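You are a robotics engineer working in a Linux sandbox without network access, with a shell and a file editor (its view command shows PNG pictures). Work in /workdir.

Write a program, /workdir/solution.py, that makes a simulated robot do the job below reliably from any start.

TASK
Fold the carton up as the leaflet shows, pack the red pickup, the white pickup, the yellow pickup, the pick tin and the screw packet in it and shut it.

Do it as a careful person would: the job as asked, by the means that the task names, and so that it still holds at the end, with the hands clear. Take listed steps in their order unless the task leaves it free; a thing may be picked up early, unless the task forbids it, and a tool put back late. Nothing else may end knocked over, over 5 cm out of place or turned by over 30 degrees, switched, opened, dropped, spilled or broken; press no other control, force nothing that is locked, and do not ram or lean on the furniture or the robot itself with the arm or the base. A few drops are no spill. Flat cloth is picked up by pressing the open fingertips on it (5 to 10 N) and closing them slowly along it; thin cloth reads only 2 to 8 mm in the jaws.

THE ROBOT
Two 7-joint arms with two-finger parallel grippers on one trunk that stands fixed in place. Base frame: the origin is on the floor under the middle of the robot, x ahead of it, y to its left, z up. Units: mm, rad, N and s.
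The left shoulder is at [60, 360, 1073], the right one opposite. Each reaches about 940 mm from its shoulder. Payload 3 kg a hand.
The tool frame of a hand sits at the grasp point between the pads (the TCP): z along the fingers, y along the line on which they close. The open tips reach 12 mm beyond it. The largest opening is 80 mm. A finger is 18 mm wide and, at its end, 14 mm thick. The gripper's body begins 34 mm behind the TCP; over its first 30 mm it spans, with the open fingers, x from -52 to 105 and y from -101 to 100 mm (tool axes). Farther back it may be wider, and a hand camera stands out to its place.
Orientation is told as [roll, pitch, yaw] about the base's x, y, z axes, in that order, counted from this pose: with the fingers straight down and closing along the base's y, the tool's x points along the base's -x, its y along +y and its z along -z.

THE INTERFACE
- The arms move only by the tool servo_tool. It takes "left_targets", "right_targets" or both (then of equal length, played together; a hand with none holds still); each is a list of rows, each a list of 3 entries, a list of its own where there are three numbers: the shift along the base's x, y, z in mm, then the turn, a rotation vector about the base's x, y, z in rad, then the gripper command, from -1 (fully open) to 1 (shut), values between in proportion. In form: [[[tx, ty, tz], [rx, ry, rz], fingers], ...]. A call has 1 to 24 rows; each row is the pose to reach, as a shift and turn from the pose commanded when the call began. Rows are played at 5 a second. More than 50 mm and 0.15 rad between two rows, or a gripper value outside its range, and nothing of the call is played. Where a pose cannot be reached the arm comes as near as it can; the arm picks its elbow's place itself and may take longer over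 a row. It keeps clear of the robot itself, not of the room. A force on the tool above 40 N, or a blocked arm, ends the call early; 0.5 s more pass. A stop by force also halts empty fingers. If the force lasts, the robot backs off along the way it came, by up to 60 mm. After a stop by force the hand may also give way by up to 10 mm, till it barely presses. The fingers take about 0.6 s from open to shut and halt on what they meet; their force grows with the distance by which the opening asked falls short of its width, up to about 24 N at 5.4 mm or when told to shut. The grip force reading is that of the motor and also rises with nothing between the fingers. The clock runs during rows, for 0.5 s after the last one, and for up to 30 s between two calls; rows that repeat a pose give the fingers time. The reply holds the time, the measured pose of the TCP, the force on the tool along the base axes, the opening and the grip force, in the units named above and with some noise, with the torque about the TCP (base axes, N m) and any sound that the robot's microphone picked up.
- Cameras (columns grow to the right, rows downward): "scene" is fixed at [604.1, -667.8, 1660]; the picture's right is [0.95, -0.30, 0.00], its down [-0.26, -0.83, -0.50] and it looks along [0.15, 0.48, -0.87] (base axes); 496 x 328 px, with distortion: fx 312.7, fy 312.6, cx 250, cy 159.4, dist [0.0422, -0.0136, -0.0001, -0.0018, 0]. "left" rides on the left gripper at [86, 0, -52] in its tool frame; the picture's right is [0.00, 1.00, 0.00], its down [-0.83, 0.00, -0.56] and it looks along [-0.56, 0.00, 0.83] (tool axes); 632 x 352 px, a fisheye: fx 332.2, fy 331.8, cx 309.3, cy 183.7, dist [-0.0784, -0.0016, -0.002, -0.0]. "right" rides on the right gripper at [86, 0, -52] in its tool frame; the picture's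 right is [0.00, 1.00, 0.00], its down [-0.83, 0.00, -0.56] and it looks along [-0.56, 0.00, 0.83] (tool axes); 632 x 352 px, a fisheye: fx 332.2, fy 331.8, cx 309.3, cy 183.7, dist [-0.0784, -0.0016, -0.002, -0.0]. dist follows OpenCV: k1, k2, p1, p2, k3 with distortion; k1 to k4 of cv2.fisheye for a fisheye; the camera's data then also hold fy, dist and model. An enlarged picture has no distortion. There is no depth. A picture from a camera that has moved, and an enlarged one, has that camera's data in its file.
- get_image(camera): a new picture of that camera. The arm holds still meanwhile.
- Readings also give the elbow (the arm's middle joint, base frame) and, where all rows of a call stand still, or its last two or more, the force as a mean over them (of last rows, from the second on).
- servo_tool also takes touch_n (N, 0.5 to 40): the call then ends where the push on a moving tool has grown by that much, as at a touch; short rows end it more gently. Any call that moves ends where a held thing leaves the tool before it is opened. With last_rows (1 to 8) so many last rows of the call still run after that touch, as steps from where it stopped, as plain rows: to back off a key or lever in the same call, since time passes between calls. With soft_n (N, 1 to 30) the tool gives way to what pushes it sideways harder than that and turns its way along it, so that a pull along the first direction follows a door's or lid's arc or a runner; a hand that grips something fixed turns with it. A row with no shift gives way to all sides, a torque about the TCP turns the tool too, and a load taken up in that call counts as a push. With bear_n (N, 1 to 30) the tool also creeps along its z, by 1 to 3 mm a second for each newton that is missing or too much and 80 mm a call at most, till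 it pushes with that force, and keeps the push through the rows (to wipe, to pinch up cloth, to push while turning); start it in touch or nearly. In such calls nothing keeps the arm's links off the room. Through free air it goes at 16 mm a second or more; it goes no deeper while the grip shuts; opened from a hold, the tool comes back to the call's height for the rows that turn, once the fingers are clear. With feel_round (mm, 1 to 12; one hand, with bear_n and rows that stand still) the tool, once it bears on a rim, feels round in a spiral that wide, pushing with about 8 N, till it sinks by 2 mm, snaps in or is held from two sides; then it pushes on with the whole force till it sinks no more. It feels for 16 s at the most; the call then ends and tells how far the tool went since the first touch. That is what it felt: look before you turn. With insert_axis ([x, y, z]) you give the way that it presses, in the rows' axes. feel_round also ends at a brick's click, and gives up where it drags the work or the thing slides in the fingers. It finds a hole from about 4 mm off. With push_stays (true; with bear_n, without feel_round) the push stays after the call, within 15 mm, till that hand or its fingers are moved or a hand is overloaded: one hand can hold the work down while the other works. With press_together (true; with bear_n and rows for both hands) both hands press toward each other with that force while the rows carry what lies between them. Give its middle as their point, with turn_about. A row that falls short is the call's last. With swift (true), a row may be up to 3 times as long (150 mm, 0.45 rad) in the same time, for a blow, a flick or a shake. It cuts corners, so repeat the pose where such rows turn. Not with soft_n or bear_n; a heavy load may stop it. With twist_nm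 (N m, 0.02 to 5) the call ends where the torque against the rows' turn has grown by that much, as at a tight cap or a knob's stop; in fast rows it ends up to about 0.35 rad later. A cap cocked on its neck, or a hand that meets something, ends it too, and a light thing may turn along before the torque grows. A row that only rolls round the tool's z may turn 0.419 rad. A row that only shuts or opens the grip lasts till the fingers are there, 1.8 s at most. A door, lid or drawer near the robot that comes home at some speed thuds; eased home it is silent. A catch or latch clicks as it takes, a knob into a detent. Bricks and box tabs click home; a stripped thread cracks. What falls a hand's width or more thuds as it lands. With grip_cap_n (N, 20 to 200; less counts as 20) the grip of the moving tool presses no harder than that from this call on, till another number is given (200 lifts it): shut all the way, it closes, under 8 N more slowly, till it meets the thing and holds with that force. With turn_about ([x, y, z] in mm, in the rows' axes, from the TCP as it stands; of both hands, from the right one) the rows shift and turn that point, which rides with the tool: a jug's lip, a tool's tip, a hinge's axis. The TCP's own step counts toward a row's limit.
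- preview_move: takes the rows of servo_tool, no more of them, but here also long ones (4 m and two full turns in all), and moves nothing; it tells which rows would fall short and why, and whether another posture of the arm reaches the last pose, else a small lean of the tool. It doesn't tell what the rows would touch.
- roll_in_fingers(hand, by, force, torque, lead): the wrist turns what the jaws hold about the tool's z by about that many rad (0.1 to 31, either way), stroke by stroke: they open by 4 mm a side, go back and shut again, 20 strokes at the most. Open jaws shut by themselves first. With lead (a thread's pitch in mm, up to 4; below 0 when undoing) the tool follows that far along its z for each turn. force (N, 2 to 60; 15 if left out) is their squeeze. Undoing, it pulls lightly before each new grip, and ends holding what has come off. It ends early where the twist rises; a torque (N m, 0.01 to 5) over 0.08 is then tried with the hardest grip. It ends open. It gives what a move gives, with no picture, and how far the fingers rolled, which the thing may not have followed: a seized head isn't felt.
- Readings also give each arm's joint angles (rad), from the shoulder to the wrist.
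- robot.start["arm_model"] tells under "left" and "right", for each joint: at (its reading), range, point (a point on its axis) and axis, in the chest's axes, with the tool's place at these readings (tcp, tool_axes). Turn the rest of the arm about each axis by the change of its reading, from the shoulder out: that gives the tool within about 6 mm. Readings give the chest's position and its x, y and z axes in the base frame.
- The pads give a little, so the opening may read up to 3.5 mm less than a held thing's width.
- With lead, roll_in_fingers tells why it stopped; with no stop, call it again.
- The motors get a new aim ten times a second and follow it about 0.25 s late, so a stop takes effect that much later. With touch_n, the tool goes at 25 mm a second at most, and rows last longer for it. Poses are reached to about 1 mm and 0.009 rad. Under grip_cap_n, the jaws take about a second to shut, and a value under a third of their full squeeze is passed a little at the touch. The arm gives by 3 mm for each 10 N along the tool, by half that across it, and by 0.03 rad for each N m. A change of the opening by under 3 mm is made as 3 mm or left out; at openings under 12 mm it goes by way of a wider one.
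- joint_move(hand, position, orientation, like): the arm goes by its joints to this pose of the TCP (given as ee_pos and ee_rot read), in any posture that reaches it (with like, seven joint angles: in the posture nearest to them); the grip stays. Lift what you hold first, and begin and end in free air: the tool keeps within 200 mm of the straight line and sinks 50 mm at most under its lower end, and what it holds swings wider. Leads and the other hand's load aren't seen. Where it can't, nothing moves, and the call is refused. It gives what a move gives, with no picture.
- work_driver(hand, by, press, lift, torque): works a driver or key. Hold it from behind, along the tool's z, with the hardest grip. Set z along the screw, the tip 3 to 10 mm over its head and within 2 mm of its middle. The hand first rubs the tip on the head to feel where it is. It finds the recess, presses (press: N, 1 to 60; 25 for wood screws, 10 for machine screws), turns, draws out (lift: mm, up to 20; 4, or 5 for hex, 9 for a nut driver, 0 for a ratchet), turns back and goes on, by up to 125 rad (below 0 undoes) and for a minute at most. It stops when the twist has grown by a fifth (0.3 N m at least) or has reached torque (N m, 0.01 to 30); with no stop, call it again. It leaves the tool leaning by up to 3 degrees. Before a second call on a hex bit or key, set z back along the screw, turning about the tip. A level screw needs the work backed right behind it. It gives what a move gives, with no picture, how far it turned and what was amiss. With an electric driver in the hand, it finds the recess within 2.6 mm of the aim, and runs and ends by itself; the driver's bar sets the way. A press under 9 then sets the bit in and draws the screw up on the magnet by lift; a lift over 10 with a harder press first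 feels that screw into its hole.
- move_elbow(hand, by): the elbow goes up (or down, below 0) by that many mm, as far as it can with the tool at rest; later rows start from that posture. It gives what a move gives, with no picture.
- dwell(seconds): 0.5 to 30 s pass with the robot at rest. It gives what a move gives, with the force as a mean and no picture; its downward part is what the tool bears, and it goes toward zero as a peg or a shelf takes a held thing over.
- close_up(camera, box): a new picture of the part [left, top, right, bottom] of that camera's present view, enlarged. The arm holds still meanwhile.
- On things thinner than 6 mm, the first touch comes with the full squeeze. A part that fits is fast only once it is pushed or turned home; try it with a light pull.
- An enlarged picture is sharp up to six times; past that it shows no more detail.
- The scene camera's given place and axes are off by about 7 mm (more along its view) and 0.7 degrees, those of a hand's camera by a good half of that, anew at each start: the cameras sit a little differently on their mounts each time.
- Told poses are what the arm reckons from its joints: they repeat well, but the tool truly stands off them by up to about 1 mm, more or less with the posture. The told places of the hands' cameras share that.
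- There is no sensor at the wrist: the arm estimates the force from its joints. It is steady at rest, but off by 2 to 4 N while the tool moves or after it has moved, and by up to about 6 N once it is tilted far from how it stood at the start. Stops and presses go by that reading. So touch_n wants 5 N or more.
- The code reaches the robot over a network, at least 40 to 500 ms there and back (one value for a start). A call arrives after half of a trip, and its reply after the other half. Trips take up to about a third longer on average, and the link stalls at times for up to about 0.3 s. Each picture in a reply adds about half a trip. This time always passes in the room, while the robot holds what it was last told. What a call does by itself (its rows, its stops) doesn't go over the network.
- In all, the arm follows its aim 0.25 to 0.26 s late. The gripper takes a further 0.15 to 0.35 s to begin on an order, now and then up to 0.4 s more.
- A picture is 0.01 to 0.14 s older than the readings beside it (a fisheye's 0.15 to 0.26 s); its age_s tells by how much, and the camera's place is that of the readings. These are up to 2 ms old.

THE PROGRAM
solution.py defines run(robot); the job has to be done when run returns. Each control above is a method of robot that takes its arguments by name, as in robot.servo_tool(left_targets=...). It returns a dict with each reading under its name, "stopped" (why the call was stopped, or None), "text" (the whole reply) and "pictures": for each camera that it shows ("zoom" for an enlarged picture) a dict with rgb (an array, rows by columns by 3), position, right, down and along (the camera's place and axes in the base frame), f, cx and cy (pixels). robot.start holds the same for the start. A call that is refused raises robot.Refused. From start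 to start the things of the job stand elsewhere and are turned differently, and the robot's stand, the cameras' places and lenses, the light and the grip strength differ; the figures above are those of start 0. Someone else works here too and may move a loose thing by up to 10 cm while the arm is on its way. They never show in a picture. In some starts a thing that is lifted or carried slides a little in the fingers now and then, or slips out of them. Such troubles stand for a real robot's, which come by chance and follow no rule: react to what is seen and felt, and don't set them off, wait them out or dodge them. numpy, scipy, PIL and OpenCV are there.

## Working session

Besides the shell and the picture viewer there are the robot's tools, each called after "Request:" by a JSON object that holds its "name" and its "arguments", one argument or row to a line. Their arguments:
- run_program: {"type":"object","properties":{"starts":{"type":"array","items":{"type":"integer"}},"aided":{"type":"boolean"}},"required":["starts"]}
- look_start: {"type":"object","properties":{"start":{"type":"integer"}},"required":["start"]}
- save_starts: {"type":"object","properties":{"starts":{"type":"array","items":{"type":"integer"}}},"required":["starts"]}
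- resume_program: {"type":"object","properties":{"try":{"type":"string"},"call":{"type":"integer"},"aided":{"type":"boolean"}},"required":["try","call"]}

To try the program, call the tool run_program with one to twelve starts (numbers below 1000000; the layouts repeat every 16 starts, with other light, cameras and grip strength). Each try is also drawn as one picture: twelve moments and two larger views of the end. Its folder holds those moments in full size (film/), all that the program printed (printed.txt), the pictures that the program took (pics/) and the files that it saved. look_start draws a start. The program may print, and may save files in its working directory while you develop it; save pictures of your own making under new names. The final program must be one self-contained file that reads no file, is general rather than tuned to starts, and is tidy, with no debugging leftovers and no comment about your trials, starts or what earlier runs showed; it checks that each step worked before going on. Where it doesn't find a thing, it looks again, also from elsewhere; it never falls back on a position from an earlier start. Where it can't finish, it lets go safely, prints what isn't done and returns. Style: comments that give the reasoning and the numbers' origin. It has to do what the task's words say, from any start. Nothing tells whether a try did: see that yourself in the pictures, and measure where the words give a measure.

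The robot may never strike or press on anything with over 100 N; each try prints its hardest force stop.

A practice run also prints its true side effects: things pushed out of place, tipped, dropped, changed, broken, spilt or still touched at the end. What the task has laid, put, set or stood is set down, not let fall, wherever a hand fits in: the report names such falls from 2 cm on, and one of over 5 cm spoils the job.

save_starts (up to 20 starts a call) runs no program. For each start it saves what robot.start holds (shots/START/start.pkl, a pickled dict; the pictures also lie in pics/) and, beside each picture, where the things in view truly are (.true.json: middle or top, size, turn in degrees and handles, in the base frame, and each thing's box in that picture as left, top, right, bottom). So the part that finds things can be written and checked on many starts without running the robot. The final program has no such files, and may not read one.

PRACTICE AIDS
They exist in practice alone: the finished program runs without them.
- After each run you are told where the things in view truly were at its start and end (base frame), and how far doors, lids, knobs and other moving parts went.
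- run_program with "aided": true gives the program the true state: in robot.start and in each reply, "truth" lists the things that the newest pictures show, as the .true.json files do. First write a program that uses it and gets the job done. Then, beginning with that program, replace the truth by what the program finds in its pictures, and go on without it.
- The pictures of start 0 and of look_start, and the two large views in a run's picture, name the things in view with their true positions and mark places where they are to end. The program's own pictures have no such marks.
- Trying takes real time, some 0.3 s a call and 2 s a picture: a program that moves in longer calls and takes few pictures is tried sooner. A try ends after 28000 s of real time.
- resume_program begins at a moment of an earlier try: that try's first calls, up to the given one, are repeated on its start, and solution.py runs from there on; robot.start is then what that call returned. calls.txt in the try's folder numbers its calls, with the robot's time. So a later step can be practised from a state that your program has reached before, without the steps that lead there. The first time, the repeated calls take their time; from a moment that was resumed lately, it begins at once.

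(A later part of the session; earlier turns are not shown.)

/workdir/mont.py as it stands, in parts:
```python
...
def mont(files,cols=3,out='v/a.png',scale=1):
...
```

Request:
{"name": "resume_program", "arguments": {
  "try": "099_start51",
  "call": 188,
  "aided": true
}}

```text
start 51: the program ran to its end; ended at 486 s after 44 calls; force stops 1, the hardest at 40 N; side effects: none; picture: runs/104_start51/film.png
truly, at the start (base frame, mm): carton middle [742.0, -175.0, 741.0], turned 173.0 degrees; red pickup middle [619.0, 231.0, 758.0], turned 77.0 degrees; carton inside top [742.0, -177.0, 743.0], turned 173.0 degrees; white pickup middle [677.0, 221.0, 758.0], turned 68.0 degrees; yellow pickup middle [734.0, 211.0, 758.0], turned 75.0 degrees; pick tin middle [791.0, 145.0, 757.0], turned 83.0 degrees; screw packet middle [815.0, 221.0, 757.0], turned 67.0 degrees; carton right side middle [632.0, -161.0, 741.0], turned to 0.0 degrees (shut 90.0, open 0.0); carton right back ear middle [618.0, -271.0, 741.0], turned to 0.0 degrees (shut 90.0, open 0.0); carton back wall middle [728.0, -285.0, 741.0], turned to -0.0 degrees (shut 90.0, open 0.0); carton right front ear middle [646.0, -49.0, 741.0], turned to -0.0 degrees (shut 90.0, open 0.0); packing board middle [722.0, 209.0, 744.0], turned 73.0 degrees; grey t-shirt middle [715.0, 456.0, 781.0], its own corners (two of the hem, then the upper outer ends) [[579.0, 500.0, 742.0], [715.0, 474.0, 741.0], [629.0, 379.0, 743.0], [645.0, 534.0, 741.0]], the middle of its top edge [854.0, 447.0, 749.0], 13% lying open; carton front wall middle [756.0, -64.0, 741.0], turned to -0.0 degrees (shut 90.0, open 0.0); carton right lid wing middle [614.0, -381.0, 741.0], turned to 0.0 degrees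 (shut 90.0, open 0.0); carton wall top middle [760.0, -37.0, 741.0], turned to -0.0 degrees (shut 90.0, open 0.0)
truly, at the end (base frame, mm): carton middle [586.0, -246.0, 741.0], turned -178.0 degrees; red pickup middle [619.0, 231.0, 758.0], turned 77.0 degrees; carton inside top [586.0, -248.0, 743.0], turned -178.0 degrees; white pickup middle [677.0, 221.0, 758.0], turned 68.0 degrees; yellow pickup middle [734.0, 211.0, 758.0], turned 75.0 degrees; pick tin middle [791.0, 145.0, 757.0], turned 83.0 degrees; screw packet middle [815.0, 221.0, 757.0], turned 67.0 degrees; carton wall top middle [583.0, -163.0, 790.0], turned to 91.4 degrees (shut 90.0, open 0.0); carton front wall middle [583.0, -160.0, 766.0], turned to 89.4 degrees (shut 90.0, open 0.0); carton inner wall middle [583.0, -167.0, 766.0], turned to 87.7 degrees (shut 90.0, open 0.0); carton back wall middle [590.0, -358.0, 741.0], turned to -0.0 degrees (shut 90.0, open 0.0); carton left back ear middle [649.0, -332.0, 766.0], turned to 80.7 degrees (shut 90.0, open 0.0); carton right back ear middle [530.0, -335.0, 766.0], turned to 83.2 degrees (shut 90.0, open 0.0); carton right front ear middle [526.0, -165.0, 766.0], turned to 89.6 degrees (shut 90.0, open 0.0); carton lid middle [594.0, -463.0, 741.0], turned to 0.0 degrees (shut 90.0, open 0.0); carton left front ear middle [641.0, -161.0, 766.0], turned to 89.6 degrees (shut 90.0, open 0.0)
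truly, parts that move: carton right side turns from 90 (shut) to 0 (open) degrees: 0 at the start, 0 to 91.8 on the way, 89.4 at the end; carton right back ear turns from 90 (shut) to 0 (open) degrees: 0 at the start, 0 to 83.7 on the way, 83.2 at the end; carton back wall turns from 90 (shut) to 0 (open) degrees: -0 at the start, -0.4 to -0 on the way, -0 at the end; carton right front ear turns from 90 (shut) to 0 (open) degrees: -0 at the start, -0 to 123.6 on the way, 89.6 at the end; carton front wall turns from 90 (shut) to 0 (open) degrees: -0 at the start, -0 to 90.5 on the way, 89.4 at the end; carton right lid wing turns from 90 (shut) to 0 (open) degrees: 0 at the start, 0 to 0 on the way, -0 at the end; carton wall top turns from 90 (shut) to 0 (open) degrees: -0 at the start, -0 to 97.6 on the way, 91.4 at the end; carton inner wall turns from 90 (shut) to 0 (open) degrees: 12.3 at the start, 5.6 to 107.4 on the way, 87.7 at the end
loosely restored
== fold_front call 190 t394
   wound 191 ['right'] L[0.46 0.62 0.25 1.69 -0.10 0.79 -0.84] R[-1.51 0.50 1.52 2.33 -0.56 0.68 -1.19]
  see193 l q0.83 588 -247 2.1 err -1.4 2.0 0.1 FR51/51
  see198 l q0.75 590 -248 1.8 err 1.1 0.6 -0.2 FR49/51 Sn79/79 Sf85/82
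   wound 199 [] L[0.50 0.63 0.24 1.67 -0.11 0.79 -0.78] R[-0.37 0.30 0.25 2.24 0.22 0.65 -1.92]
  see204 l q0.81 590 -246 1.8 err -0.0 3.3 -0.2 FR52/51 Sn79/79 Sf85/82
   caught e[0 -0 7] F[-3 -1 11] w45 FR60 TO94 IN12 Sn79 Sf82 FEn98 FEf94 d 0 -4 0
   43 e[1 -2 6] F[0 -1 10] w40 FR87 TO87 IN12 Sn92 Sf82 FEn119 FEf110 d -1 -1 0
   35 e[1 -3 14] F[-4 3 22] w39 FR87 TO87 IN12 Sn92 Sf82 FEn119 FEf110 d -1 -1 0
   56 e[1 -0 1] F[-1 -1 0] w40 FR83 TO82 IN10 Sn86 Sf82 FEn99 FEf92 d -2 -3 0
   43 e[1 -1 4] F[-0 -1 7] w40 FR83 TO92 IN15 Sn91 Sf82 FEn96 FEf89 d -2 -3 0
   35 e[1 -1 7] F[-3 2 12] w39 FR85 TO89 IN26 Sn92 Sf82 FEn95 FEf89 d -2 -3 0
   58 e[1 1 1] F[0 0 0] w40 FR82 TO76 IN16 Sn86 Sf82 FEn89 FEf89 d -2 -2 0
   43 e[0 -1 3] F[0 -1 10] w40 FR84 TO88 IN22 Sn89 Sf82 FEn89 FEf89 d -2 -2 0
   35 e[1 -1 3] F[-1 -1 9] w40 FR86 TO88 IN34 Sn90 Sf82 FEn89 FEf89 d -2 -2 0
   28 e[0 -1 3] F[-0 -1 5] w33 FR88 TO97 IN35 Sn90 Sf82 FEn90 FEf90 d -2 1 0
   22 e[1 -1 4] F[-2 0 8] w26 FR89 TO98 IN48 Sn90 Sf82 FEn90 FEf90 d -3 -1 0
   14 e[1 -1 2] F[-1 1 6] w28 FR89 TO97 IN55 Sn90 Sf82 FEn90 FEf90 d -3 -0 -1
   shut e[1 -2 4] F[-1 -2 8] w19 FR89 TO84 IN80 Sn89 Sf82 FEn90 FEf90 d -3 2 -1
   rock -7 e[1 -1 4] F[-1 1 6] w10 FR90 TO70 IN107 Sn88 Sf82 FEn90 FEf90 d -2 -0 0
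   press 9 e[1 -1 12] F[-5 5 22] w9 FR90 TO78 IN102 Sn89 Sf82 FEn90 FEf90 d -2 -1 0
   NOTE heard: click, click
   press 12 e[2 -1 13] F[-3 3 24] w9 FR90 TO80 IN100 Sn89 Sf82 FEn90 FEf90 d -2 -1 0
   press 15 e[2 -1 12] F[-5 3 24] w9 FR90 TO80 IN100 Sn89 Sf82 FEn90 FEf90 d -2 -1 0
   press 17 e[2 -2 13] F[-2 3 23] w9 FR90 TO80 IN100 Sn89 Sf82 FEn90 FEf90 d -2 -2 0
   press more e[3 -3 16] F[-2 4 29] w13 FR90 TO89 IN90 Sn89 Sf82 FEn90 FEf90 d -2 -2 0
  see230 l q0.92 585 -246 1.9 err -1.0 0.4 -0.1 FR78/89
   seat e[2 -3 15] F[-3 1 23] w0 FR90 TO91 IN88 Sn89 Sf89 FEn90 FEf90 d 1 -0 0
== end call 234 t486
------------------------------------------------------------------------------------------------------------------------------------------------------------------------------------------------------------------------------------------------------------------------------------------------------------
```

```bash
cd /workdir && cat src/h_pack.py; R=099 ./pr.sh . 170 | grep -v "front wall" | head -60
```

```text
# ---------------------------------------------------------------- the things to pack

THING_HEIGHT = 16.5
BOARD = 9.0                     # the board that they lie on is this thick
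MAT_TINT = (-0.05, -0.035)      # as it reads when white things read white


class Outline:
    """A thing as seen from above: a rectangle, or a disc if it is as long as it is wide."""

    def __init__(self, length, width):
        self.length, self.width, self.round = length, width, length == width

    def outside(self, offsets, yaw):
        """How far these offsets from its middle lie outside it when it is turned by yaw, and whether past an end."""
        x, y, _ = np.moveaxis(abs(offsets @ turn(UP * yaw)), -1, 0)
        past_end, past_side = x - self.length / 2, y - self.width / 2
        return np.hypot(x, y) - self.width / 2 if self.round else np.maximum(past_end, past_side), past_end > past_side

    def patterns(self, patch, yaw):
        """Weights that average a top view over its top, and over a rim round that."""
        beyond, at_end = self.outside(patch, yaw)
        rim = (beyond > 3) & (beyond < 12)
        # The ends weigh as much as the sides, so that a long strip such as the table's border doesn't match.
        top, ends, sides = (np.float32(part / part.sum()) for part in (beyond < 0, rim & at_end, rim & ~at_end))
        return top, (ends + sides) / 2


class Thing(Outline):
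    """Its hues (None: white), the size of its top, and where and at which yaw of the hand it is set in the tray."""

    def __init__(self, name, hues, length, width, slot, yaw=-90):
        super().__init__(length, width)
        self.name, self.hues, self.slot, self.yaw = name, hues, slot, yaw
        self.on_its_side = Outline(length + 4, THING_HEIGHT + 5)       # some of its other faces show as well


# The slots leave a finger's room beside each thing, and keep clear of the back ears, the wings and the flap.
# The tin's is the farthest from the left shoulder, so there the hand is turned to be able to lean toward that.
THINGS = [Thing('red pickup', (-14, 17), 70, 17.5, (-45, 28)),
          Thing('white pickup', None, 70, 17.5, (-5, 28)),
          Thing('yellow pickup', (32, 72), 70, 17.5, (35, 28)),
          Thing('pick tin', (162, 198), 47, 47, (25, -46), yaw=-50),
          Thing('screw packet', (244, 295), 52, 36, (-40, -42))]


def find_thing(view, thing, outlines, middle, reach):
    """Look for a thing up to `reach` round this point, at its height. Returns its place and turn, or None."""
    step, half = 1.5, 51
    patch = table_grid((-half, half + 1), (-half, half + 1), 0, step)
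    grid = table_grid((-reach - half, reach + half), (-reach - half, reach + half), 0, step) + middle
    pixels = view.project(grid)
    seen = sample(view.valid, pixels) > 0.99
    if not seen.any():
        return None
    tint = np.clip(sample(view.tint, pixels) + MAT_TINT, -0.9, 0.9)
    balanced = np.insert((1 + tint) / (1 - tint), 1, 1, -1) * (sample(view.rgb[..., 1], pixels) * seen)[..., None]
    hue, saturation, _ = cv2.split(cv2.cvtColor(np.float32(balanced), cv2.COLOR_RGB2HSV))
    pale = (saturation < 0.22) & (balanced.min(2) > 1.3 * np.median(balanced.min(2)[seen]))     # print, poles, glare
    if thing.hues is None:
        colours = [pale]
    else:       # yellow differs from card only in being stronger, so it is also looked for at a higher saturation
        fits = (hue - thing.hues[0]) % 360 < thing.hues[1] - thing.hues[0]
        colours = [fits & (saturation > least) for least in (0.17, 0.45)]
    best, found = 0.6, None
    for outline, yaw in [(o, yaw) for o in outlines for yaw in ([-90] if o.round else range(-180, 0, 3))]:
        top, rim = outline.patterns(patch, yaw)
        for colour in colours:
            scores = (cv2.matchTemplate(np.float32(colour | pale), top - 1.5 * rim, cv2.TM_CCORR)
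                      * np.minimum(cv2.matchTemplate(np.float32(colour), top, cv2.TM_CCORR) / 0.3, 1))
            _, score, _, (column, row) = cv2.minMaxLoc(cv2.GaussianBlur(scores, (0, 0), 1))
            if score > best:
                best, found = score, (grid[row + len(patch) // 2, column + len(patch) // 2], yaw)
    global LAST; LAST = best  # DEV
    return found


class Packer(LidFolder):
    """Step 9 of the leaflet. The left hand packs, and the right one keeps its camera on the tray."""

    GRIP_AT = 4.5           # the fingertips stay this far over a thing's foot, so that the palm clears the walls
    LEEWAY = 8              # between a thing and each open finger; the looks are good to 3 mm

    def __init__(self, robot):
        super().__init__(robot)
        self.seen_at = {}       # thing -> its place and turn
        self.slipped = set()
        self.let_in = set()     # the things that left the fingers over the tray
        self.to_redo = {}       # a thing that fell -> how many more goes it gets at being set down properly

    def find(self, view, thing, middle, reach):
        return find_thing(view, thing, [thing] + [thing.on_its_side] * (thing in self.slipped), middle, reach)

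    def look_for(self, things):
        """Look over the table from above, part by part, till these things are found."""
        for thing in things:
            self.seen_at.pop(thing, None)
        for x, y in ((190, 170), (190, 20), (100, -110), (190, 320), (300, 170), (80, 120)):
            over = within_reach(self.front.place(x, y, 230), 715)       # it is less this high up, and leaning out
            view = self.view_from(LEFT, over, self.front.axes @ pointing(-90, 0, -15))
            for thing in things:
                found = thing not in self.seen_at and self.find(view, thing, self.front.place(x, y - 40, 20), 230)
                if found:
                    self.seen_at[thing] = found
            if all(thing in self.seen_at for thing in things):
                return

    def sight(self, thing):
        """Look at a thing from right above. It may have been moved since it was last seen, or have slipped."""
        for _ in range(4):
            if thing not in self.seen_at:
                self.look_for([thing])
            if thing not in self.seen_at:
                break
            place, yaw = self.seen_at.pop(thing)
            view = self.view_from(LEFT, within_reach(place, UPRIGHT_REACH) + UP * 80, pointing(yaw), over=90)
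            found = self.find(view, thing, place, 90)
            if found:
                self.seen_at[thing] = found
                if np.linalg.norm(found[0] - place) < 25 and abs(wrap(found[1] - yaw, 180)) < 30:
                    return True
        return False

    def in_tray(self, place):
        return (place - self.carton.place(0, 0, 0)) @ self.carton.axes

    def is_in_tray(self, place):
        return abs(self.in_tray(place)[:2]).max() < HALF

    def off_limits(self, thing, margin=0):
        """How far a thing lies outside the room that the wings (|x| over 76) and the flap (y over 73) leave free."""
        place, yaw = self.seen_at[thing]
        extent = abs(turn(UP * (yaw - self.carton['yaw']) * (not thing.round))) @ vec(thing.length, thing.width, 0) / 2
        middle = self.in_tray(place) * (1, 1, 0)
        self.note(thing, middle, margin)  # DEV
        return middle - np.clip(middle, vec(-76, -88, -99) + extent + margin, vec(76, 73, 99) - extent - margin)

    # -- where the tray stands

    def packing_place(self):
        """If the table stands far off, the tray is left to overhang it a little, so that the slots are in reach."""
        return self.tray_place(inset=np.clip(630 - self.front['x'], 72, 98))

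    def tray_stands_at(self, goal):
        """The right camera sees the tray only to about 8 mm from here, so it just checks what the left hand knows."""
        def is_near(other):
            return (np.linalg.norm(self.in_tray(other.place(0, 0, 0))) < 13
                    and abs(wrap(self.carton['yaw'] - other['yaw'])) < 4)

        known = self.carton
        self.observe(RIGHT, (0, -260, 250), (90, 0, 0), {'back': (10, 60)}, over=250)
        if not is_near(known):
            return False
        self.carton = known
        return is_near(goal)

    def stand_tray_at(self, goal):
        self.achieve('standing the tray in its place', lambda: self.tray_stands_at(goal),
                     lambda _: self.leave_tray_at(goal))

    # -- moving the things

    def feel_down(self, slow_from):
        """Lower the left hand till it touches, gently from that height of its tips on. Returns their height."""
        (x, y, _), tips = self.hands.tcp[LEFT], leading(self.hands.axes[LEFT], -UP)[2]
        legs = [to(vec(x, y, self.height(z) - tips), mm=mm) for z, mm in ((slow_from, 5), (-6, 2))
                if self.height(z) - tips < self.hands.tcp[LEFT][2]]
        self.hands.go(LEFT, *legs, touch_n=7)
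        return self.hands.tcp[LEFT][2] + tips - self.height(0)

    def drag(self, thing, shift, aside=0):
        """Slide a thing with the shut fingertips on its top; they have more friction on it than it has below."""
        place, yaw = self.seen_at[thing]
        spot = place + aside
        if self.is_in_tray(place):      # the fingers keep off the walls
            spot = self.carton.place(*np.clip(self.in_tray(spot), -62, 62))
        x, y, _ = spot - SHOULDER[LEFT]
        axes = pointing(math.degrees(math.atan2(y, x)) - 180, *lean_to_reach(spot))
        above = vec(*spot[:2], self.height(WALL + 8)) - leading(axes, -UP)
        self.hands.travel(LEFT, above, axes, 0, self.height(90))
        self.feel_down(BOARD + THING_HEIGHT + 6)
        tcp, shift = self.hands.tcp[LEFT] - UP * 5 * GIVE, shift * (1, 1, 0)
        self.hands.go(LEFT, to(tcp, mm=2), to(tcp + shift, mm=5))
        self.report(f'dragged {shift.round()}', LEFT, ())
        self.lift_off(LEFT, 70)
        self.seen_at[thing] = place + shift, yaw

    def way_clear(self, thing):
        """The shortest shift that gives both fingers room beside a thing, which may have landed close to another."""
        place, yaw = self.seen_at[thing]
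        view, side = self.view(LEFT), -1 if self.is_in_tray(place) else 1
        others = [(other, self.find(view, other, place, 110)) for other in THINGS if other is not thing]
        lengthwise, across = swing(EX, EY, yaw), swing(EY, -EX, yaw)
        fingers = place + np.outer((-1, 1), across) * (thing.width / 2 + self.LEEWAY + FINGER / 2)
        rim = place + np.array([lengthwise * cos(angle) * thing.length / 2 + across * sin(angle) * thing.width / 2
                                for angle in range(0, 360, 30)])

        def gap(points):        # the walls take up from 79 to 88 mm off the tray's middle
            gaps = [other.outside(points - found[0], found[1])[0] for other, found in others if found]
            return np.min(gaps + [side * (abs(self.in_tray(points)[:, :2]).max(1) - 83.5) - 4.5])

        def merit(shift):       # 10 mm round a finger's middle are enough; nor should it run into anything
            return min(gap(fingers + shift), 10) + 2 * min(gap(rim + shift / 2), gap(rim + shift), 0)

        shifts = [swing(EX, EY, angle) * length for length in (15, 30, 45, 60) for angle in range(0, 360, 30)]
        return max([np.zeros(3)] + [shift for shift in shifts if reach_of(place + shift) < UPRIGHT_REACH], key=merit)

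    def holds(self, thing):
        return THING_HEIGHT - 5 < self.hands.width(LEFT) < thing.width + 5

    def release(self):
        self.loaded.clear()
        self.hands.go(LEFT, to(opening=self.hands.width(LEFT) + 9, wait=0.8),
                      to(self.hands.tcp[LEFT] + UP * 20, mm=8), to(self.hands.tcp[LEFT] + UP * 70, mm=25))

    def lower_into_tray(self, thing, axes):
        """Carry what the hand holds to its slot and down, till it rests on the base or on another thing."""
        # It stays just clear of the other things as long as it can, so that it wouldn't fall far.
        # Over the wall it has 24 mm to spare, in case it has slid or tilted in the fingers.
        lifted, high = self.hands.tcp[LEFT] + UP * 26, WALL + CARD + 24 + self.GRIP_AT + TIP
        before_wall = to(self.carton.place(0, 150, lifted[2] - self.height(0)), axes, mm=25)
        self.hands.go(LEFT, to(lifted, mm=8), *([before_wall] if self.in_tray(lifted)[1] > 150 else []))
        for share in (1, 0.8, 0.6):     # if it lands on an ear or a wall, try nearer to the middle
            if not self.holds(thing):
                break
            slot = self.carton.place(*vec(*thing.slot) * share, high)
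            self.hands.go(LEFT, to(vec(*self.hands.tcp[LEFT][:2], slot[2]), mm=25), to(slot, axes, mm=25))
            tips = self.feel_down(CARD + self.GRIP_AT + 12) if self.holds(thing) else np.inf
            if tips < CARD + THING_HEIGHT + self.GRIP_AT + 6:
                self.seen_at[thing] = vec(*slot[:2], self.height(20)), wrap(self.carton['yaw'], 180) - 90
                return
        raise Trouble('it found no room in the tray' if self.holds(thing) else 'it slipped out of the fingers')

    def carry_in(self, thing):
        # It is taken with the lean that its slot needs, so that it stays level all the way.
        place, yaw = self.seen_at[thing]
        upright = pointing(0, *lean_to_reach(self.carton.place(*thing.slot, 0)) @ turn(UP * thing.yaw)[:2, :2])
        axes = turn(UP * yaw) @ upright
        self.hands.travel(LEFT, vec(*place[:2], self.height(WALL + 8 + TIP)), axes, thing.width + 2 * self.LEEWAY,
                          self.height(90))
        self.feel_down(BOARD + 8)
        taken = self.hands.tcp[LEFT] + UP * self.GRIP_AT
        self.hands.go(LEFT, to(taken, mm=3), to(opening=0, wait=1))
        if not self.holds(thing):
            raise Trouble('it is not in the fingers')
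        self.loaded.add(LEFT)
        self.hands.lost_at = None
        try:
            if not self.tray_stands_at(self.packing_place()):
                raise Trouble('the tray has been moved')
            self.lower_into_tray(thing, self.carton.axes @ turn(UP * thing.yaw) @ upright)
            self.to_redo[thing] = 0
        except Trouble:
            if self.holds(thing):       # it goes back to where it was taken
                self.hands.travel(LEFT, taken + UP * 8, axes, 0, self.height(WALL + 45))
                self.feel_down(BOARD + 8)
            else:
                self.slipped.add(thing)
                self.to_redo[thing] = 4
                del self.seen_at[thing]
            raise
        finally:
            if self.is_in_tray(self.hands.tcp[LEFT] if self.hands.lost_at is None else self.hands.lost_at):
                self.let_in.add(thing)
            self.release()

    def fetch(self, thing, attempt):
        """One go at a thing: carry it to its slot, or first slide it to where the fingers can take it."""
        place, _ = self.seen_at[thing]
        self.to_redo[thing] = max(self.to_redo.get(thing, 0) - 1, 0)
        if self.is_in_tray(place) and self.off_limits(thing).any():
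            return self.drag(thing, self.carton.axes @ -self.off_limits(thing, margin=12))
        if reach_of(place) > UPRIGHT_REACH + 5:
            nearer = within_reach(place, UPRIGHT_REACH - 12) - place
            return self.drag(thing, nearer, unit(nearer) * (thing.width / 2 - 12))      # nearer its edge it might tip
        shift = self.way_clear(thing) if attempt % 2 else np.zeros(3)
        if shift.any():
            self.drag(thing, shift)
        else:
            self.carry_in(thing)

    def pack(self):
        def is_packed(thing):
            self.stand_tray_at(self.packing_place())
            if self.sight(thing):
                return not self.off_limits(thing).any() and not self.to_redo.get(thing)
            if thing not in self.let_in:
                raise Trouble('it was not found')
            print(f'The {thing.name} went into the tray and is nowhere else, but cannot be made out in there.')
            return True

        def pack_one(thing):
            self.achieve(f'packing the {thing.name}', lambda: is_packed(thing), lambda n: self.fetch(thing, n), tries=9)

        def turn_of(thing):
            """Those nearest to the tray go first, and what has to be drawn nearer waits till its way is clear."""
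            if thing not in self.seen_at:
                return np.inf, 0
            place, _ = self.seen_at[thing]
            return max(reach_of(place), UPRIGHT_REACH - 7), np.linalg.norm(self.in_tray(place))

        self.leave_tray_at(self.packing_place())
        self.stand_tray_at(self.packing_place())
        self.look_for(THINGS)
        order = sorted(THINGS, key=turn_of)
        for thing in order:
            with contextlib.suppress(Trouble):      # it gets another turn when the others are out of its way
                pack_one(thing)
        for thing in order:                         # this round also finds what a later one has knocked aside
            pack_one(thing)
        self.stand_tray_at(self.tray_place())
## 099_start48
Trouble with packing the pick tin: it is not in the fingers.
The carton is folded, packed and shut.
## 099_start49
Trouble with packing the yellow pickup: it slipped out of the fingers.
Trouble with packing the pick tin: it is not in the fingers.
The carton is folded, packed and shut.
## 099_start51
## 099_start52
The carton is folded, packed and shut.
## 099_start54
Trouble with packing the pick tin: it is not in the fingers.
The carton is folded, packed and shut.
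## 099_start55
The carton is folded, packed and shut.
## 099_start56
Trouble with packing the yellow pickup: it slipped out of the fingers.
Trouble with packing the white pickup: it is not in the fingers.
Trouble with packing the pick tin: it slipped out of the fingers.
The carton is folded, packed and shut.
## 099_start57
The carton is folded, packed and shut.
## 099_start59
Trouble with packing the red pickup: it slipped out of the fingers.
The carton is folded, packed and shut.
## 099_start63
The carton is folded, packed and shut.
```

```bash
cd /workdir && for s in 48 49 54; do echo $s; ls runs/099_start$s/pics/*.png | xargs -n1 basename | sed 's/.png//;s/_left/L/;s/_right/R/' | tail -52 | tr '\n' ' '; echo; done
```

```text
48
366R 376R 381R 384L 387R 390L 397R 406R 410L 413R 416L 423R 432R 436L 439R 442L 445L 453R 458L 460L 467R 475R 479L 482R 486L 494R 498L 500L 507R 516R 520L 523R 526L 534R 538L 540L 548R 556R 560L 563R 566L 569R 572L 575R 578L 581R 584L 587R 591L 594R 598R 622R 
49
416L 419R 422L 430R 438R 442L 445L 447L 454R 463R 467L 470R 473L 481R 485L 488L 491L 493L 501R 509R 513L 516R 519L 528R 532L 534L 541R 549R 553L 556R 560L 568R 572L 574L 581R 590R 594L 597R 600L 603R 606L 609R 612L 615R 618L 621R 624L 627R 630L 639R 643R 667R 
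54
341R 346R 357R 361R 374R 378R 388R 393R 396L 399R 403L 410R 418R 422L 425R 429L 436R 444R 448L 451R 454L 463R 467L 470L 473L 475L 482R 491R 495L 498R 501L 508R 517R 521L 524R 527L 534R 542R 546L 550R 553L 556R 559L 562R 565L 568R 571L 574R 577L 580R 584R 608R 
```

```bash
cd /workdir && python3 -c "
from mont import mont
f=lambda s,l:['runs/099_start%d/pics/%s_left.png'%(s,n) for n in l.split()]
mont(f(48,'458 460 482 486 498 500')+f(49,'485 488 491 493 513 519')+f(54,'451 454 467 470 473 475')[1:],cols=4,scale=.6)" 2>&1 | tail -2;  python3 -c "
from mont import mont
f=lambda s,l:['runs/099_start%d/pics/%s_left.png'%(s,n) for n in l.split()]
mont(f(48,'436 442 445 458 460 479 486 498')+f(49,'467 473 485 491 493 513 519 532')+f(54,'429 448 454 467 473 475 495 501'),cols=4,scale=.55)"
```

```text
    fp = builtins.open(filename, "rb")
FileNotFoundError: [Errno 2] No such file or directory: 'runs/099_start48/pics/482_left.png'
```

View /workdir/v/a.png

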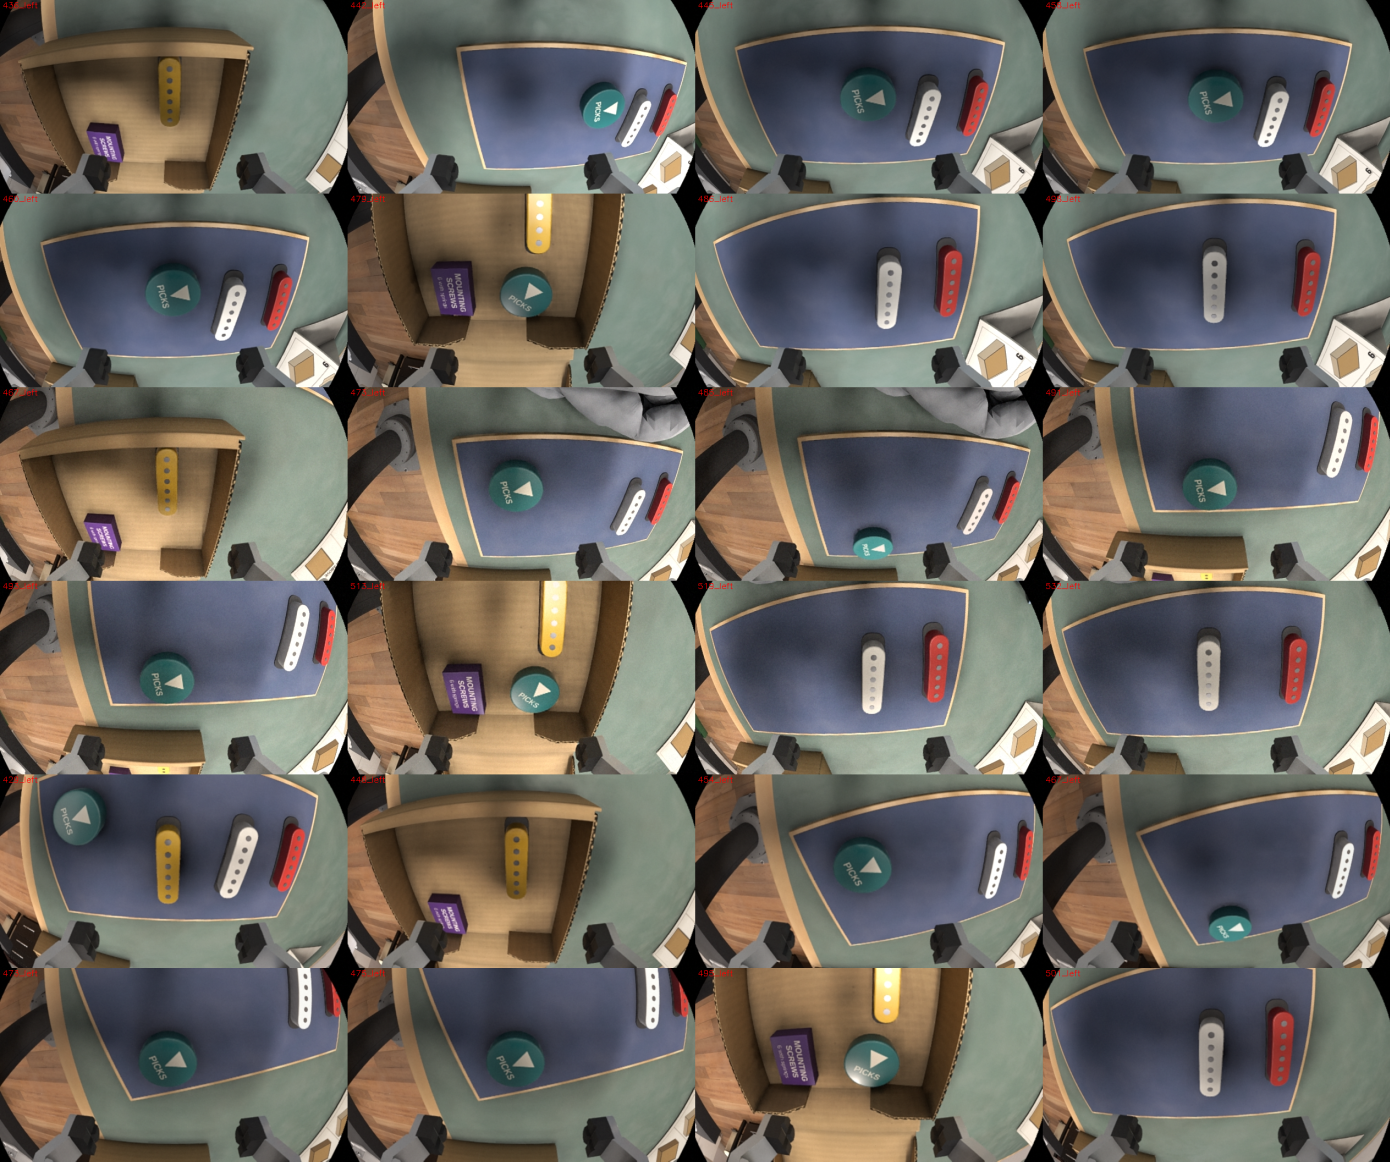

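```bash
cd /workdir && python3 - <<'F'
import glob,os
for s,pic in ((48,'445'),(49,'473'),(54,'454')):
    L=[l.split() for l in open(f'runs/099_start{s}/calls.txt')]
    imgs=[l for l in L if l[-1]=='get_image']
    pics=[os.path.basename(p)[:3] for p in sorted(glob.glob(f'runs/099_start{s}/pics/*.png')) if '/000_' not in p]
    c=int(imgs[pics.index(pic)][0]); print(s,len(imgs),len(pics),c,[' '.join(l) for l in L if l[0].isdigit() and c<=int(l[0])<c+9])
F
cat > solution.py <<'F'
def run(robot):
    r=robot.start
    print(r['text'][:700]); print(r['stopped'])
    r=robot.get_image(camera='left')
    for t in r['truth']:
        if t['name'] in ('pick tin','packing board'): print(t)
    r=robot.dwell(seconds=1); print(r['left_grip_width'])
    print('-'*200)
F
```

```text
48 102 102 395 ['395 792.1 s get_image', '396 793.3 s servo_tool', '397 795.7 s servo_tool', '398 798.9 s servo_tool', '399 801.7 s servo_tool', '400 802.6 s servo_tool', '401 803.8 s servo_tool', '402 804.8 s servo_tool', '403 804.8 s get_image']
49 111 111 421 ['421 901.2 s get_image', '422 903.0 s servo_tool', '423 906.8 s servo_tool', '424 909.9 s servo_tool', '425 912.6 s servo_tool', '426 913.7 s servo_tool', '427 915.0 s servo_tool', '428 916.1 s servo_tool', '429 916.3 s get_image']
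54 98 98 402 ['402 871.8 s get_image', '403 873.7 s servo_tool', '404 877.6 s servo_tool', '405 881.1 s servo_tool', '406 883.8 s servo_tool', '407 884.9 s servo_tool', '408 886.2 s servo_tool', '409 887.3 s servo_tool', '410 887.5 s get_image']
```

Request:
{"name": "resume_program", "arguments": {
  "try": "099_start48",
  "call": 398,
  "aided": true
}}

```text
start 48: the program ran to its end; ended at 801 s after 2 calls; force stops 0; side effects: none; picture: runs/105_start48/film.png
truly, at the start (base frame, mm): carton middle [710.0, -218.0, 741.0], turned -169.0 degrees; red pickup middle [886.0, 119.0, 758.0], turned -84.0 degrees; carton inside top [711.0, -220.0, 743.0], turned -169.0 degrees; white pickup middle [829.0, 109.0, 758.0], turned -93.0 degrees; yellow pickup middle [771.0, 100.0, 758.0], turned -86.0 degrees; pick tin middle [696.0, 144.0, 757.0], turned -78.0 degrees; screw packet middle [698.0, 64.0, 757.0], turned -94.0 degrees; carton right side middle [601.0, -239.0, 741.0], turned to 0.0 degrees (shut 90.0, open 0.0); carton right back ear middle [622.0, -347.0, 741.0], turned to 0.0 degrees (shut 90.0, open 0.0); carton right front ear middle [581.0, -128.0, 741.0], turned to -0.0 degrees (shut 90.0, open 0.0); carton right lid wing middle [652.0, -453.0, 741.0], turned to 0.0 degrees (shut 90.0, open 0.0); carton back wall middle [731.0, -327.0, 741.0], turned to -0.0 degrees (shut 90.0, open 0.0); carton lid middle [751.0, -432.0, 741.0], turned to 0.0 degrees (shut 90.0, open 0.0); carton front wall middle [690.0, -109.0, 741.0], turned to -0.0 degrees (shut 90.0, open 0.0); carton wall top middle [685.0, -81.0, 741.0], turned to -0.0 degrees (shut 90.0, open 0.0); grey t-shirt middle [715.0, 356.0, 781.0], its own corners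 (two of the hem, then the upper outer ends) [[579.0, 400.0, 742.0], [715.0, 374.0, 741.0], [629.0, 279.0, 743.0], [645.0, 435.0, 741.0]], the middle of its top edge [854.0, 347.0, 749.0], 13% lying open
truly, at the end (base frame, mm): carton middle [625.0, -131.0, 741.0], turned 180.0 degrees; red pickup middle [886.0, 119.0, 758.0], turned -84.0 degrees; carton inside top [625.0, -132.0, 743.0], turned 180.0 degrees; white pickup middle [829.0, 109.0, 757.0], turned -93.0 degrees; yellow pickup middle [662.0, -99.0, 752.0], turned -90.0 degrees; pick tin middle [775.0, 133.0, 757.0], turned -79.0 degrees; screw packet middle [586.0, -171.0, 751.0], turned -93.0 degrees; packing board middle [782.0, 106.0, 744.0], turned -88.0 degrees; carton lid flap middle [624.0, -390.0, 884.0], turned to 56.3 degrees (shut 90.0, open 0.0); carton lid middle [625.0, -324.0, 817.0], turned to -0.5 degrees (shut 90.0, open 0.0); carton left lid wing middle [704.0, -316.0, 834.0], turned to 97.1 degrees (shut 90.0, open 0.0); carton right lid wing middle [545.0, -316.0, 834.0], turned to 97.5 degrees (shut 90.0, open 0.0); carton front wall middle [626.0, -44.0, 766.0], turned to 89.4 degrees (shut 90.0, open 0.0); grey t-shirt middle [715.0, 356.0, 781.0], its own corners (two of the hem, then the upper outer ends) [[579.0, 400.0, 742.0], [715.0, 374.0, 741.0], [629.0, 279.0, 743.0], [645.0, 435.0, 741.0]], the middle of its top edge [854.0, 347.0, 749.0], 13% lying open; carton wall top middle [626.0, -47.0, 791.0], turned to 89.4 degrees (shut 90.0, open 0.0); carton inner wall middle [626.0, -51.0, 766.0], turned to 89.7 degrees (shut 90.0, open 0.0)
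truly, parts that move: carton right side turns from 90 (shut) to 0 (open) degrees: 0 at the start, 0 to 141.1 on the way, 90.4 at the end; carton right back ear turns from 90 (shut) to 0 (open) degrees: 0 at the start, -8.7 to 162.1 on the way, 93.6 at the end; carton right front ear turns from 90 (shut) to 0 (open) degrees: -0 at the start, -8.6 to 126 on the way, 89.6 at the end; carton right lid wing turns from 90 (shut) to 0 (open) degrees: 0 at the start, 0 to 170.6 on the way, 97.5 at the end; carton back wall turns from 90 (shut) to 0 (open) degrees: -0 at the start, -0.7 to 35.7 on the way, 35.5 at the end; carton lid turns from 90 (shut) to 0 (open) degrees: 0 at the start, -3.2 to 12.9 on the way, -0.5 at the end; carton front wall turns from 90 (shut) to 0 (open) degrees: -0 at the start, -1 to 94.2 on the way, 89.4 at the end; carton wall top turns from 90 (shut) to 0 (open) degrees: -0 at the start, -0.6 to 98.4 on the way, 89.4 at the end
clock: 798.9
left_ee_pos: [775.6, 131.7, 783.4]
left_ee_rot: [0.004, -0.047, -1.573]
left_contact_force: [2.4, 1.0, -0.1]
left_mean force: [2.56, 1.05, -0.11]
left_wrist_torque: [-0.17, 0.42, -0.01]
left_grip_width: 0.0
left_grasp_force: 17.1
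left_joint angles: [0.208, 1.018, 0.131, 1.251, -0.087, 0.862, -1.239]
left_elbow: [363.2, 285.0, 1170.1]
right_ee_pos: [629.1, -389.9, 990.3]
right_ee_rot: [-0.004, 0.007, 1.567]
right_contact_force: [-1.1, 1.0, 0.3]
right_mean force: [-1.16, 0.89, 0.29]
right_wrist_torque: [-0.11, -0.1, 0.18]
right_grip_width: 80.0
right_grasp_force: 0.0
right_joint angles: [-0.131, 0.154, 0.08, 2.094, -0.024, 0.89, -1.602]
right_elbow: [189.1, -370.2, 1372.8]
left jo
None
{'name': 'pick tin', 'centre': [775.0, 133.0, 757.0], 'size': [47.0, 47.0, 16.0], 'yaw': -79.0, 'tilt': 0, 'foot_top_z': [749.0, 765.0]}
{'name': 'packing board', 'centre': [782.0, 106.0, 744.0], 'size': [170.0, 280.0, 9.0], 'yaw': -88.0, 'tilt': 0, 'foot_top_z': [740.0, 749.0]}
0.0
--------------------------------------------------------------------------------------------------------------------------------------------------------------------------------------------------------
```

Request:
{"name": "resume_program", "arguments": {
  "try": "099_start49",
  "call": 422,
  "aided": true
}}

```text
start 49: the program ran to its end; ended at 905 s after 2 calls; force stops 0; side effects: none; picture: runs/106_start49/film.png
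truly, at the start (base frame, mm): carton middle [738.0, -274.0, 741.0], turned 164.0 degrees; red pickup middle [874.0, 105.0, 758.0], turned -84.0 degrees; carton inside top [738.0, -276.0, 743.0], turned 164.0 degrees; white pickup middle [816.0, 95.0, 758.0], turned -93.0 degrees; yellow pickup middle [759.0, 86.0, 758.0], turned -86.0 degrees; pick tin middle [683.0, 130.0, 757.0], turned -78.0 degrees; screw packet middle [686.0, 50.0, 757.0], turned -94.0 degrees; grey t-shirt middle [765.0, 306.0, 781.0], its own corners (two of the hem, then the upper outer ends) [[629.0, 350.0, 742.0], [765.0, 324.0, 741.0], [679.0, 229.0, 743.0], [695.0, 384.0, 741.0]], the middle of its top edge [904.0, 297.0, 749.0], 13% lying open; carton right side middle [631.0, -244.0, 741.0], turned to 0.0 degrees (shut 90.0, open 0.0); carton right back ear middle [601.0, -350.0, 741.0], turned to 0.0 degrees (shut 90.0, open 0.0); packing board middle [769.0, 92.0, 744.0], turned -88.0 degrees; carton right front ear middle [663.0, -136.0, 741.0], turned to -0.0 degrees (shut 90.0, open 0.0); carton right lid wing middle [580.0, -458.0, 741.0], turned to 0.0 degrees (shut 90.0, open 0.0); carton back wall middle [708.0, -381.0, 741.0], turned to -0.0 degrees (shut 90.0, open 0.0); carton front wall middle [769.0, -167.0, 741.0], turned to -0.0 degrees (shut 90.0, open 0.0); carton lid middle [678.0, -483.0, 741.0], turned to 0.0 degrees (shut 90.0, open 0.0)
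truly, at the end (base frame, mm): carton middle [650.0, -130.0, 741.0], turned 180.0 degrees; red pickup middle [874.0, 105.0, 758.0], turned -84.0 degrees; carton inside top [650.0, -132.0, 743.0], turned 180.0 degrees; white pickup middle [816.0, 95.0, 758.0], turned -93.0 degrees; yellow pickup middle [689.0, -100.0, 752.0], turned -90.0 degrees; pick tin middle [696.0, 45.0, 757.0], turned -81.0 degrees; screw packet middle [609.0, -175.0, 751.0], turned -90.0 degrees; carton lid flap middle [649.0, -391.0, 882.0], turned to 56.3 degrees (shut 90.0, open 0.0); packing board middle [769.0, 92.0, 744.0], turned -88.0 degrees; carton wall top middle [650.0, -47.0, 791.0], turned to 88.1 degrees (shut 90.0, open 0.0); carton front wall middle [650.0, -44.0, 766.0], turned to 89.4 degrees (shut 90.0, open 0.0); carton lid middle [649.0, -324.0, 816.0], turned to -0.7 degrees (shut 90.0, open 0.0); carton inner wall middle [650.0, -51.0, 767.0], turned to 91.0 degrees (shut 90.0, open 0.0); carton left lid wing middle [729.0, -316.0, 833.0], turned to 97.9 degrees (shut 90.0, open 0.0); carton right lid wing middle [570.0, -316.0, 834.0], turned to 97.4 degrees (shut 90.0, open 0.0); grey t-shirt middle [765.0, 306.0, 781.0], its own corners (two of the hem, then the upper outer ends) [[629.0, 350.0, 742.0], [765.0, 324.0, 741.0], [679.0, 229.0, 743.0], [695.0, 384.0, 741.0]], the middle of its top edge [904.0, 297.0, 749.0], 13% lying open
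truly, parts that move: carton right side turns from 90 (shut) to 0 (open) degrees: 0 at the start, 0 to 140.2 on the way, 90.4 at the end; carton right back ear turns from 90 (shut) to 0 (open) degrees: 0 at the start, -7.2 to 164.6 on the way, 95.3 at the end; carton right front ear turns from 90 (shut) to 0 (open) degrees: -0 at the start, -7.1 to 127.3 on the way, 89.6 at the end; carton right lid wing turns from 90 (shut) to 0 (open) degrees: 0 at the start, 0 to 170.2 on the way, 97.4 at the end; carton back wall turns from 90 (shut) to 0 (open) degrees: -0 at the start, -0.6 to 35.4 on the way, 35.2 at the end; carton front wall turns from 90 (shut) to 0 (open) degrees: -0 at the start, -0.4 to 94 on the way, 89.4 at the end; carton lid turns from 90 (shut) to 0 (open) degrees: 0 at the start, -3 to 13.4 on the way, -0.7 at the end; carton wall top turns from 90 (shut) to 0 (open) degrees: -0 at the start, -0.5 to 97.5 on the way, 88.1 at the end
clock: 903.0
left_ee_pos: [682.8, 127.6, 810.8]
left_ee_rot: [0.023, -0.152, -1.576]
left_contact_force: [0.7, 2.0, -2.1]
left_wrist_torque: [-0.28, 0.02, 0.19]
left_grip_width: 62.8
left_grasp_force: 0.0
left_joint angles: [0.065, 0.71, 0.29, 1.805, -0.086, 0.585, -1.222]
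left_elbow: [324.1, 318.9, 1260.9]
right_ee_pos: [651.6, -389.5, 989.6]
right_ee_rot: [-0.002, 0.002, 1.569]
right_contact_force: [1.0, 0.5, 0.4]
right_wrist_torque: [-0.15, 0.13, -0.12]
right_grip_width: 80.0
right_grasp_force: 0.0
right_joint angles: [-0.194, 0.22, 0.15, 2.005, -0.044, 0.918, -1.588]
right_elbow: [208.0, -376.0, 1364.1]
left joints allow a turn about the tool's z of: [2.967, -3.84]
chest position: [0.0, 
None
{'name': 'pick tin', 'centre': [696.0, 45.0, 757.0], 'size': [47.0, 47.0, 16.0], 'yaw': -81.0, 'tilt': 0, 'foot_top_z': [749.0, 765.0]}
{'name': 'packing board', 'centre': [769.0, 92.0, 744.0], 'size': [170.0, 280.0, 9.0], 'yaw': -88.0, 'tilt': 0, 'foot_top_z': [740.0, 749.0]}
62.8
--------------------------------------------------------------------------------------------------------------------------------------------------------------------------------------------------------
```

```bash
cd /workdir && ./fin && cp solution.py final_107.py && rm -rf src_107 && cp -r src src_107 && diff final_099.py solution.py
```

```text
1832 lines
1115c1115,1116
<         for y, z, opening, wait in ((49, 43, 40, 0), (49, 35, 40, 2), (51, 28, 33, 0), (55, 22, 28, 0)):
---
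> 
>         def plough(y, z, opening=40, wait=0):
1117c1118,1129
<         self.hands.go(LEFT, to(*self.inner_finger(55, 14, axes, 28, x=-33), mm=3))
---
> 
>         # Raising the wall has pushed the ears in, and the inner wall can jam on their edges: the hand then lags by
>         # over 8 mm instead of 3. The press leaves the sides upright, so that a short lift lets the ears spring back.
>         for lift in (0, 56, 58, 60):
>             if lift:
>                 plough(49, lift, wait=1)
>             plough(49, 43)
>             plough(49, 35, wait=2)
>             if self.hands.lag(LEFT)[2] < 6:
>                 break
>         for y, z, opening in ((51, 28, 33), (55, 22, 28), (55, 14, 28)):
>             plough(y, z, opening)
```

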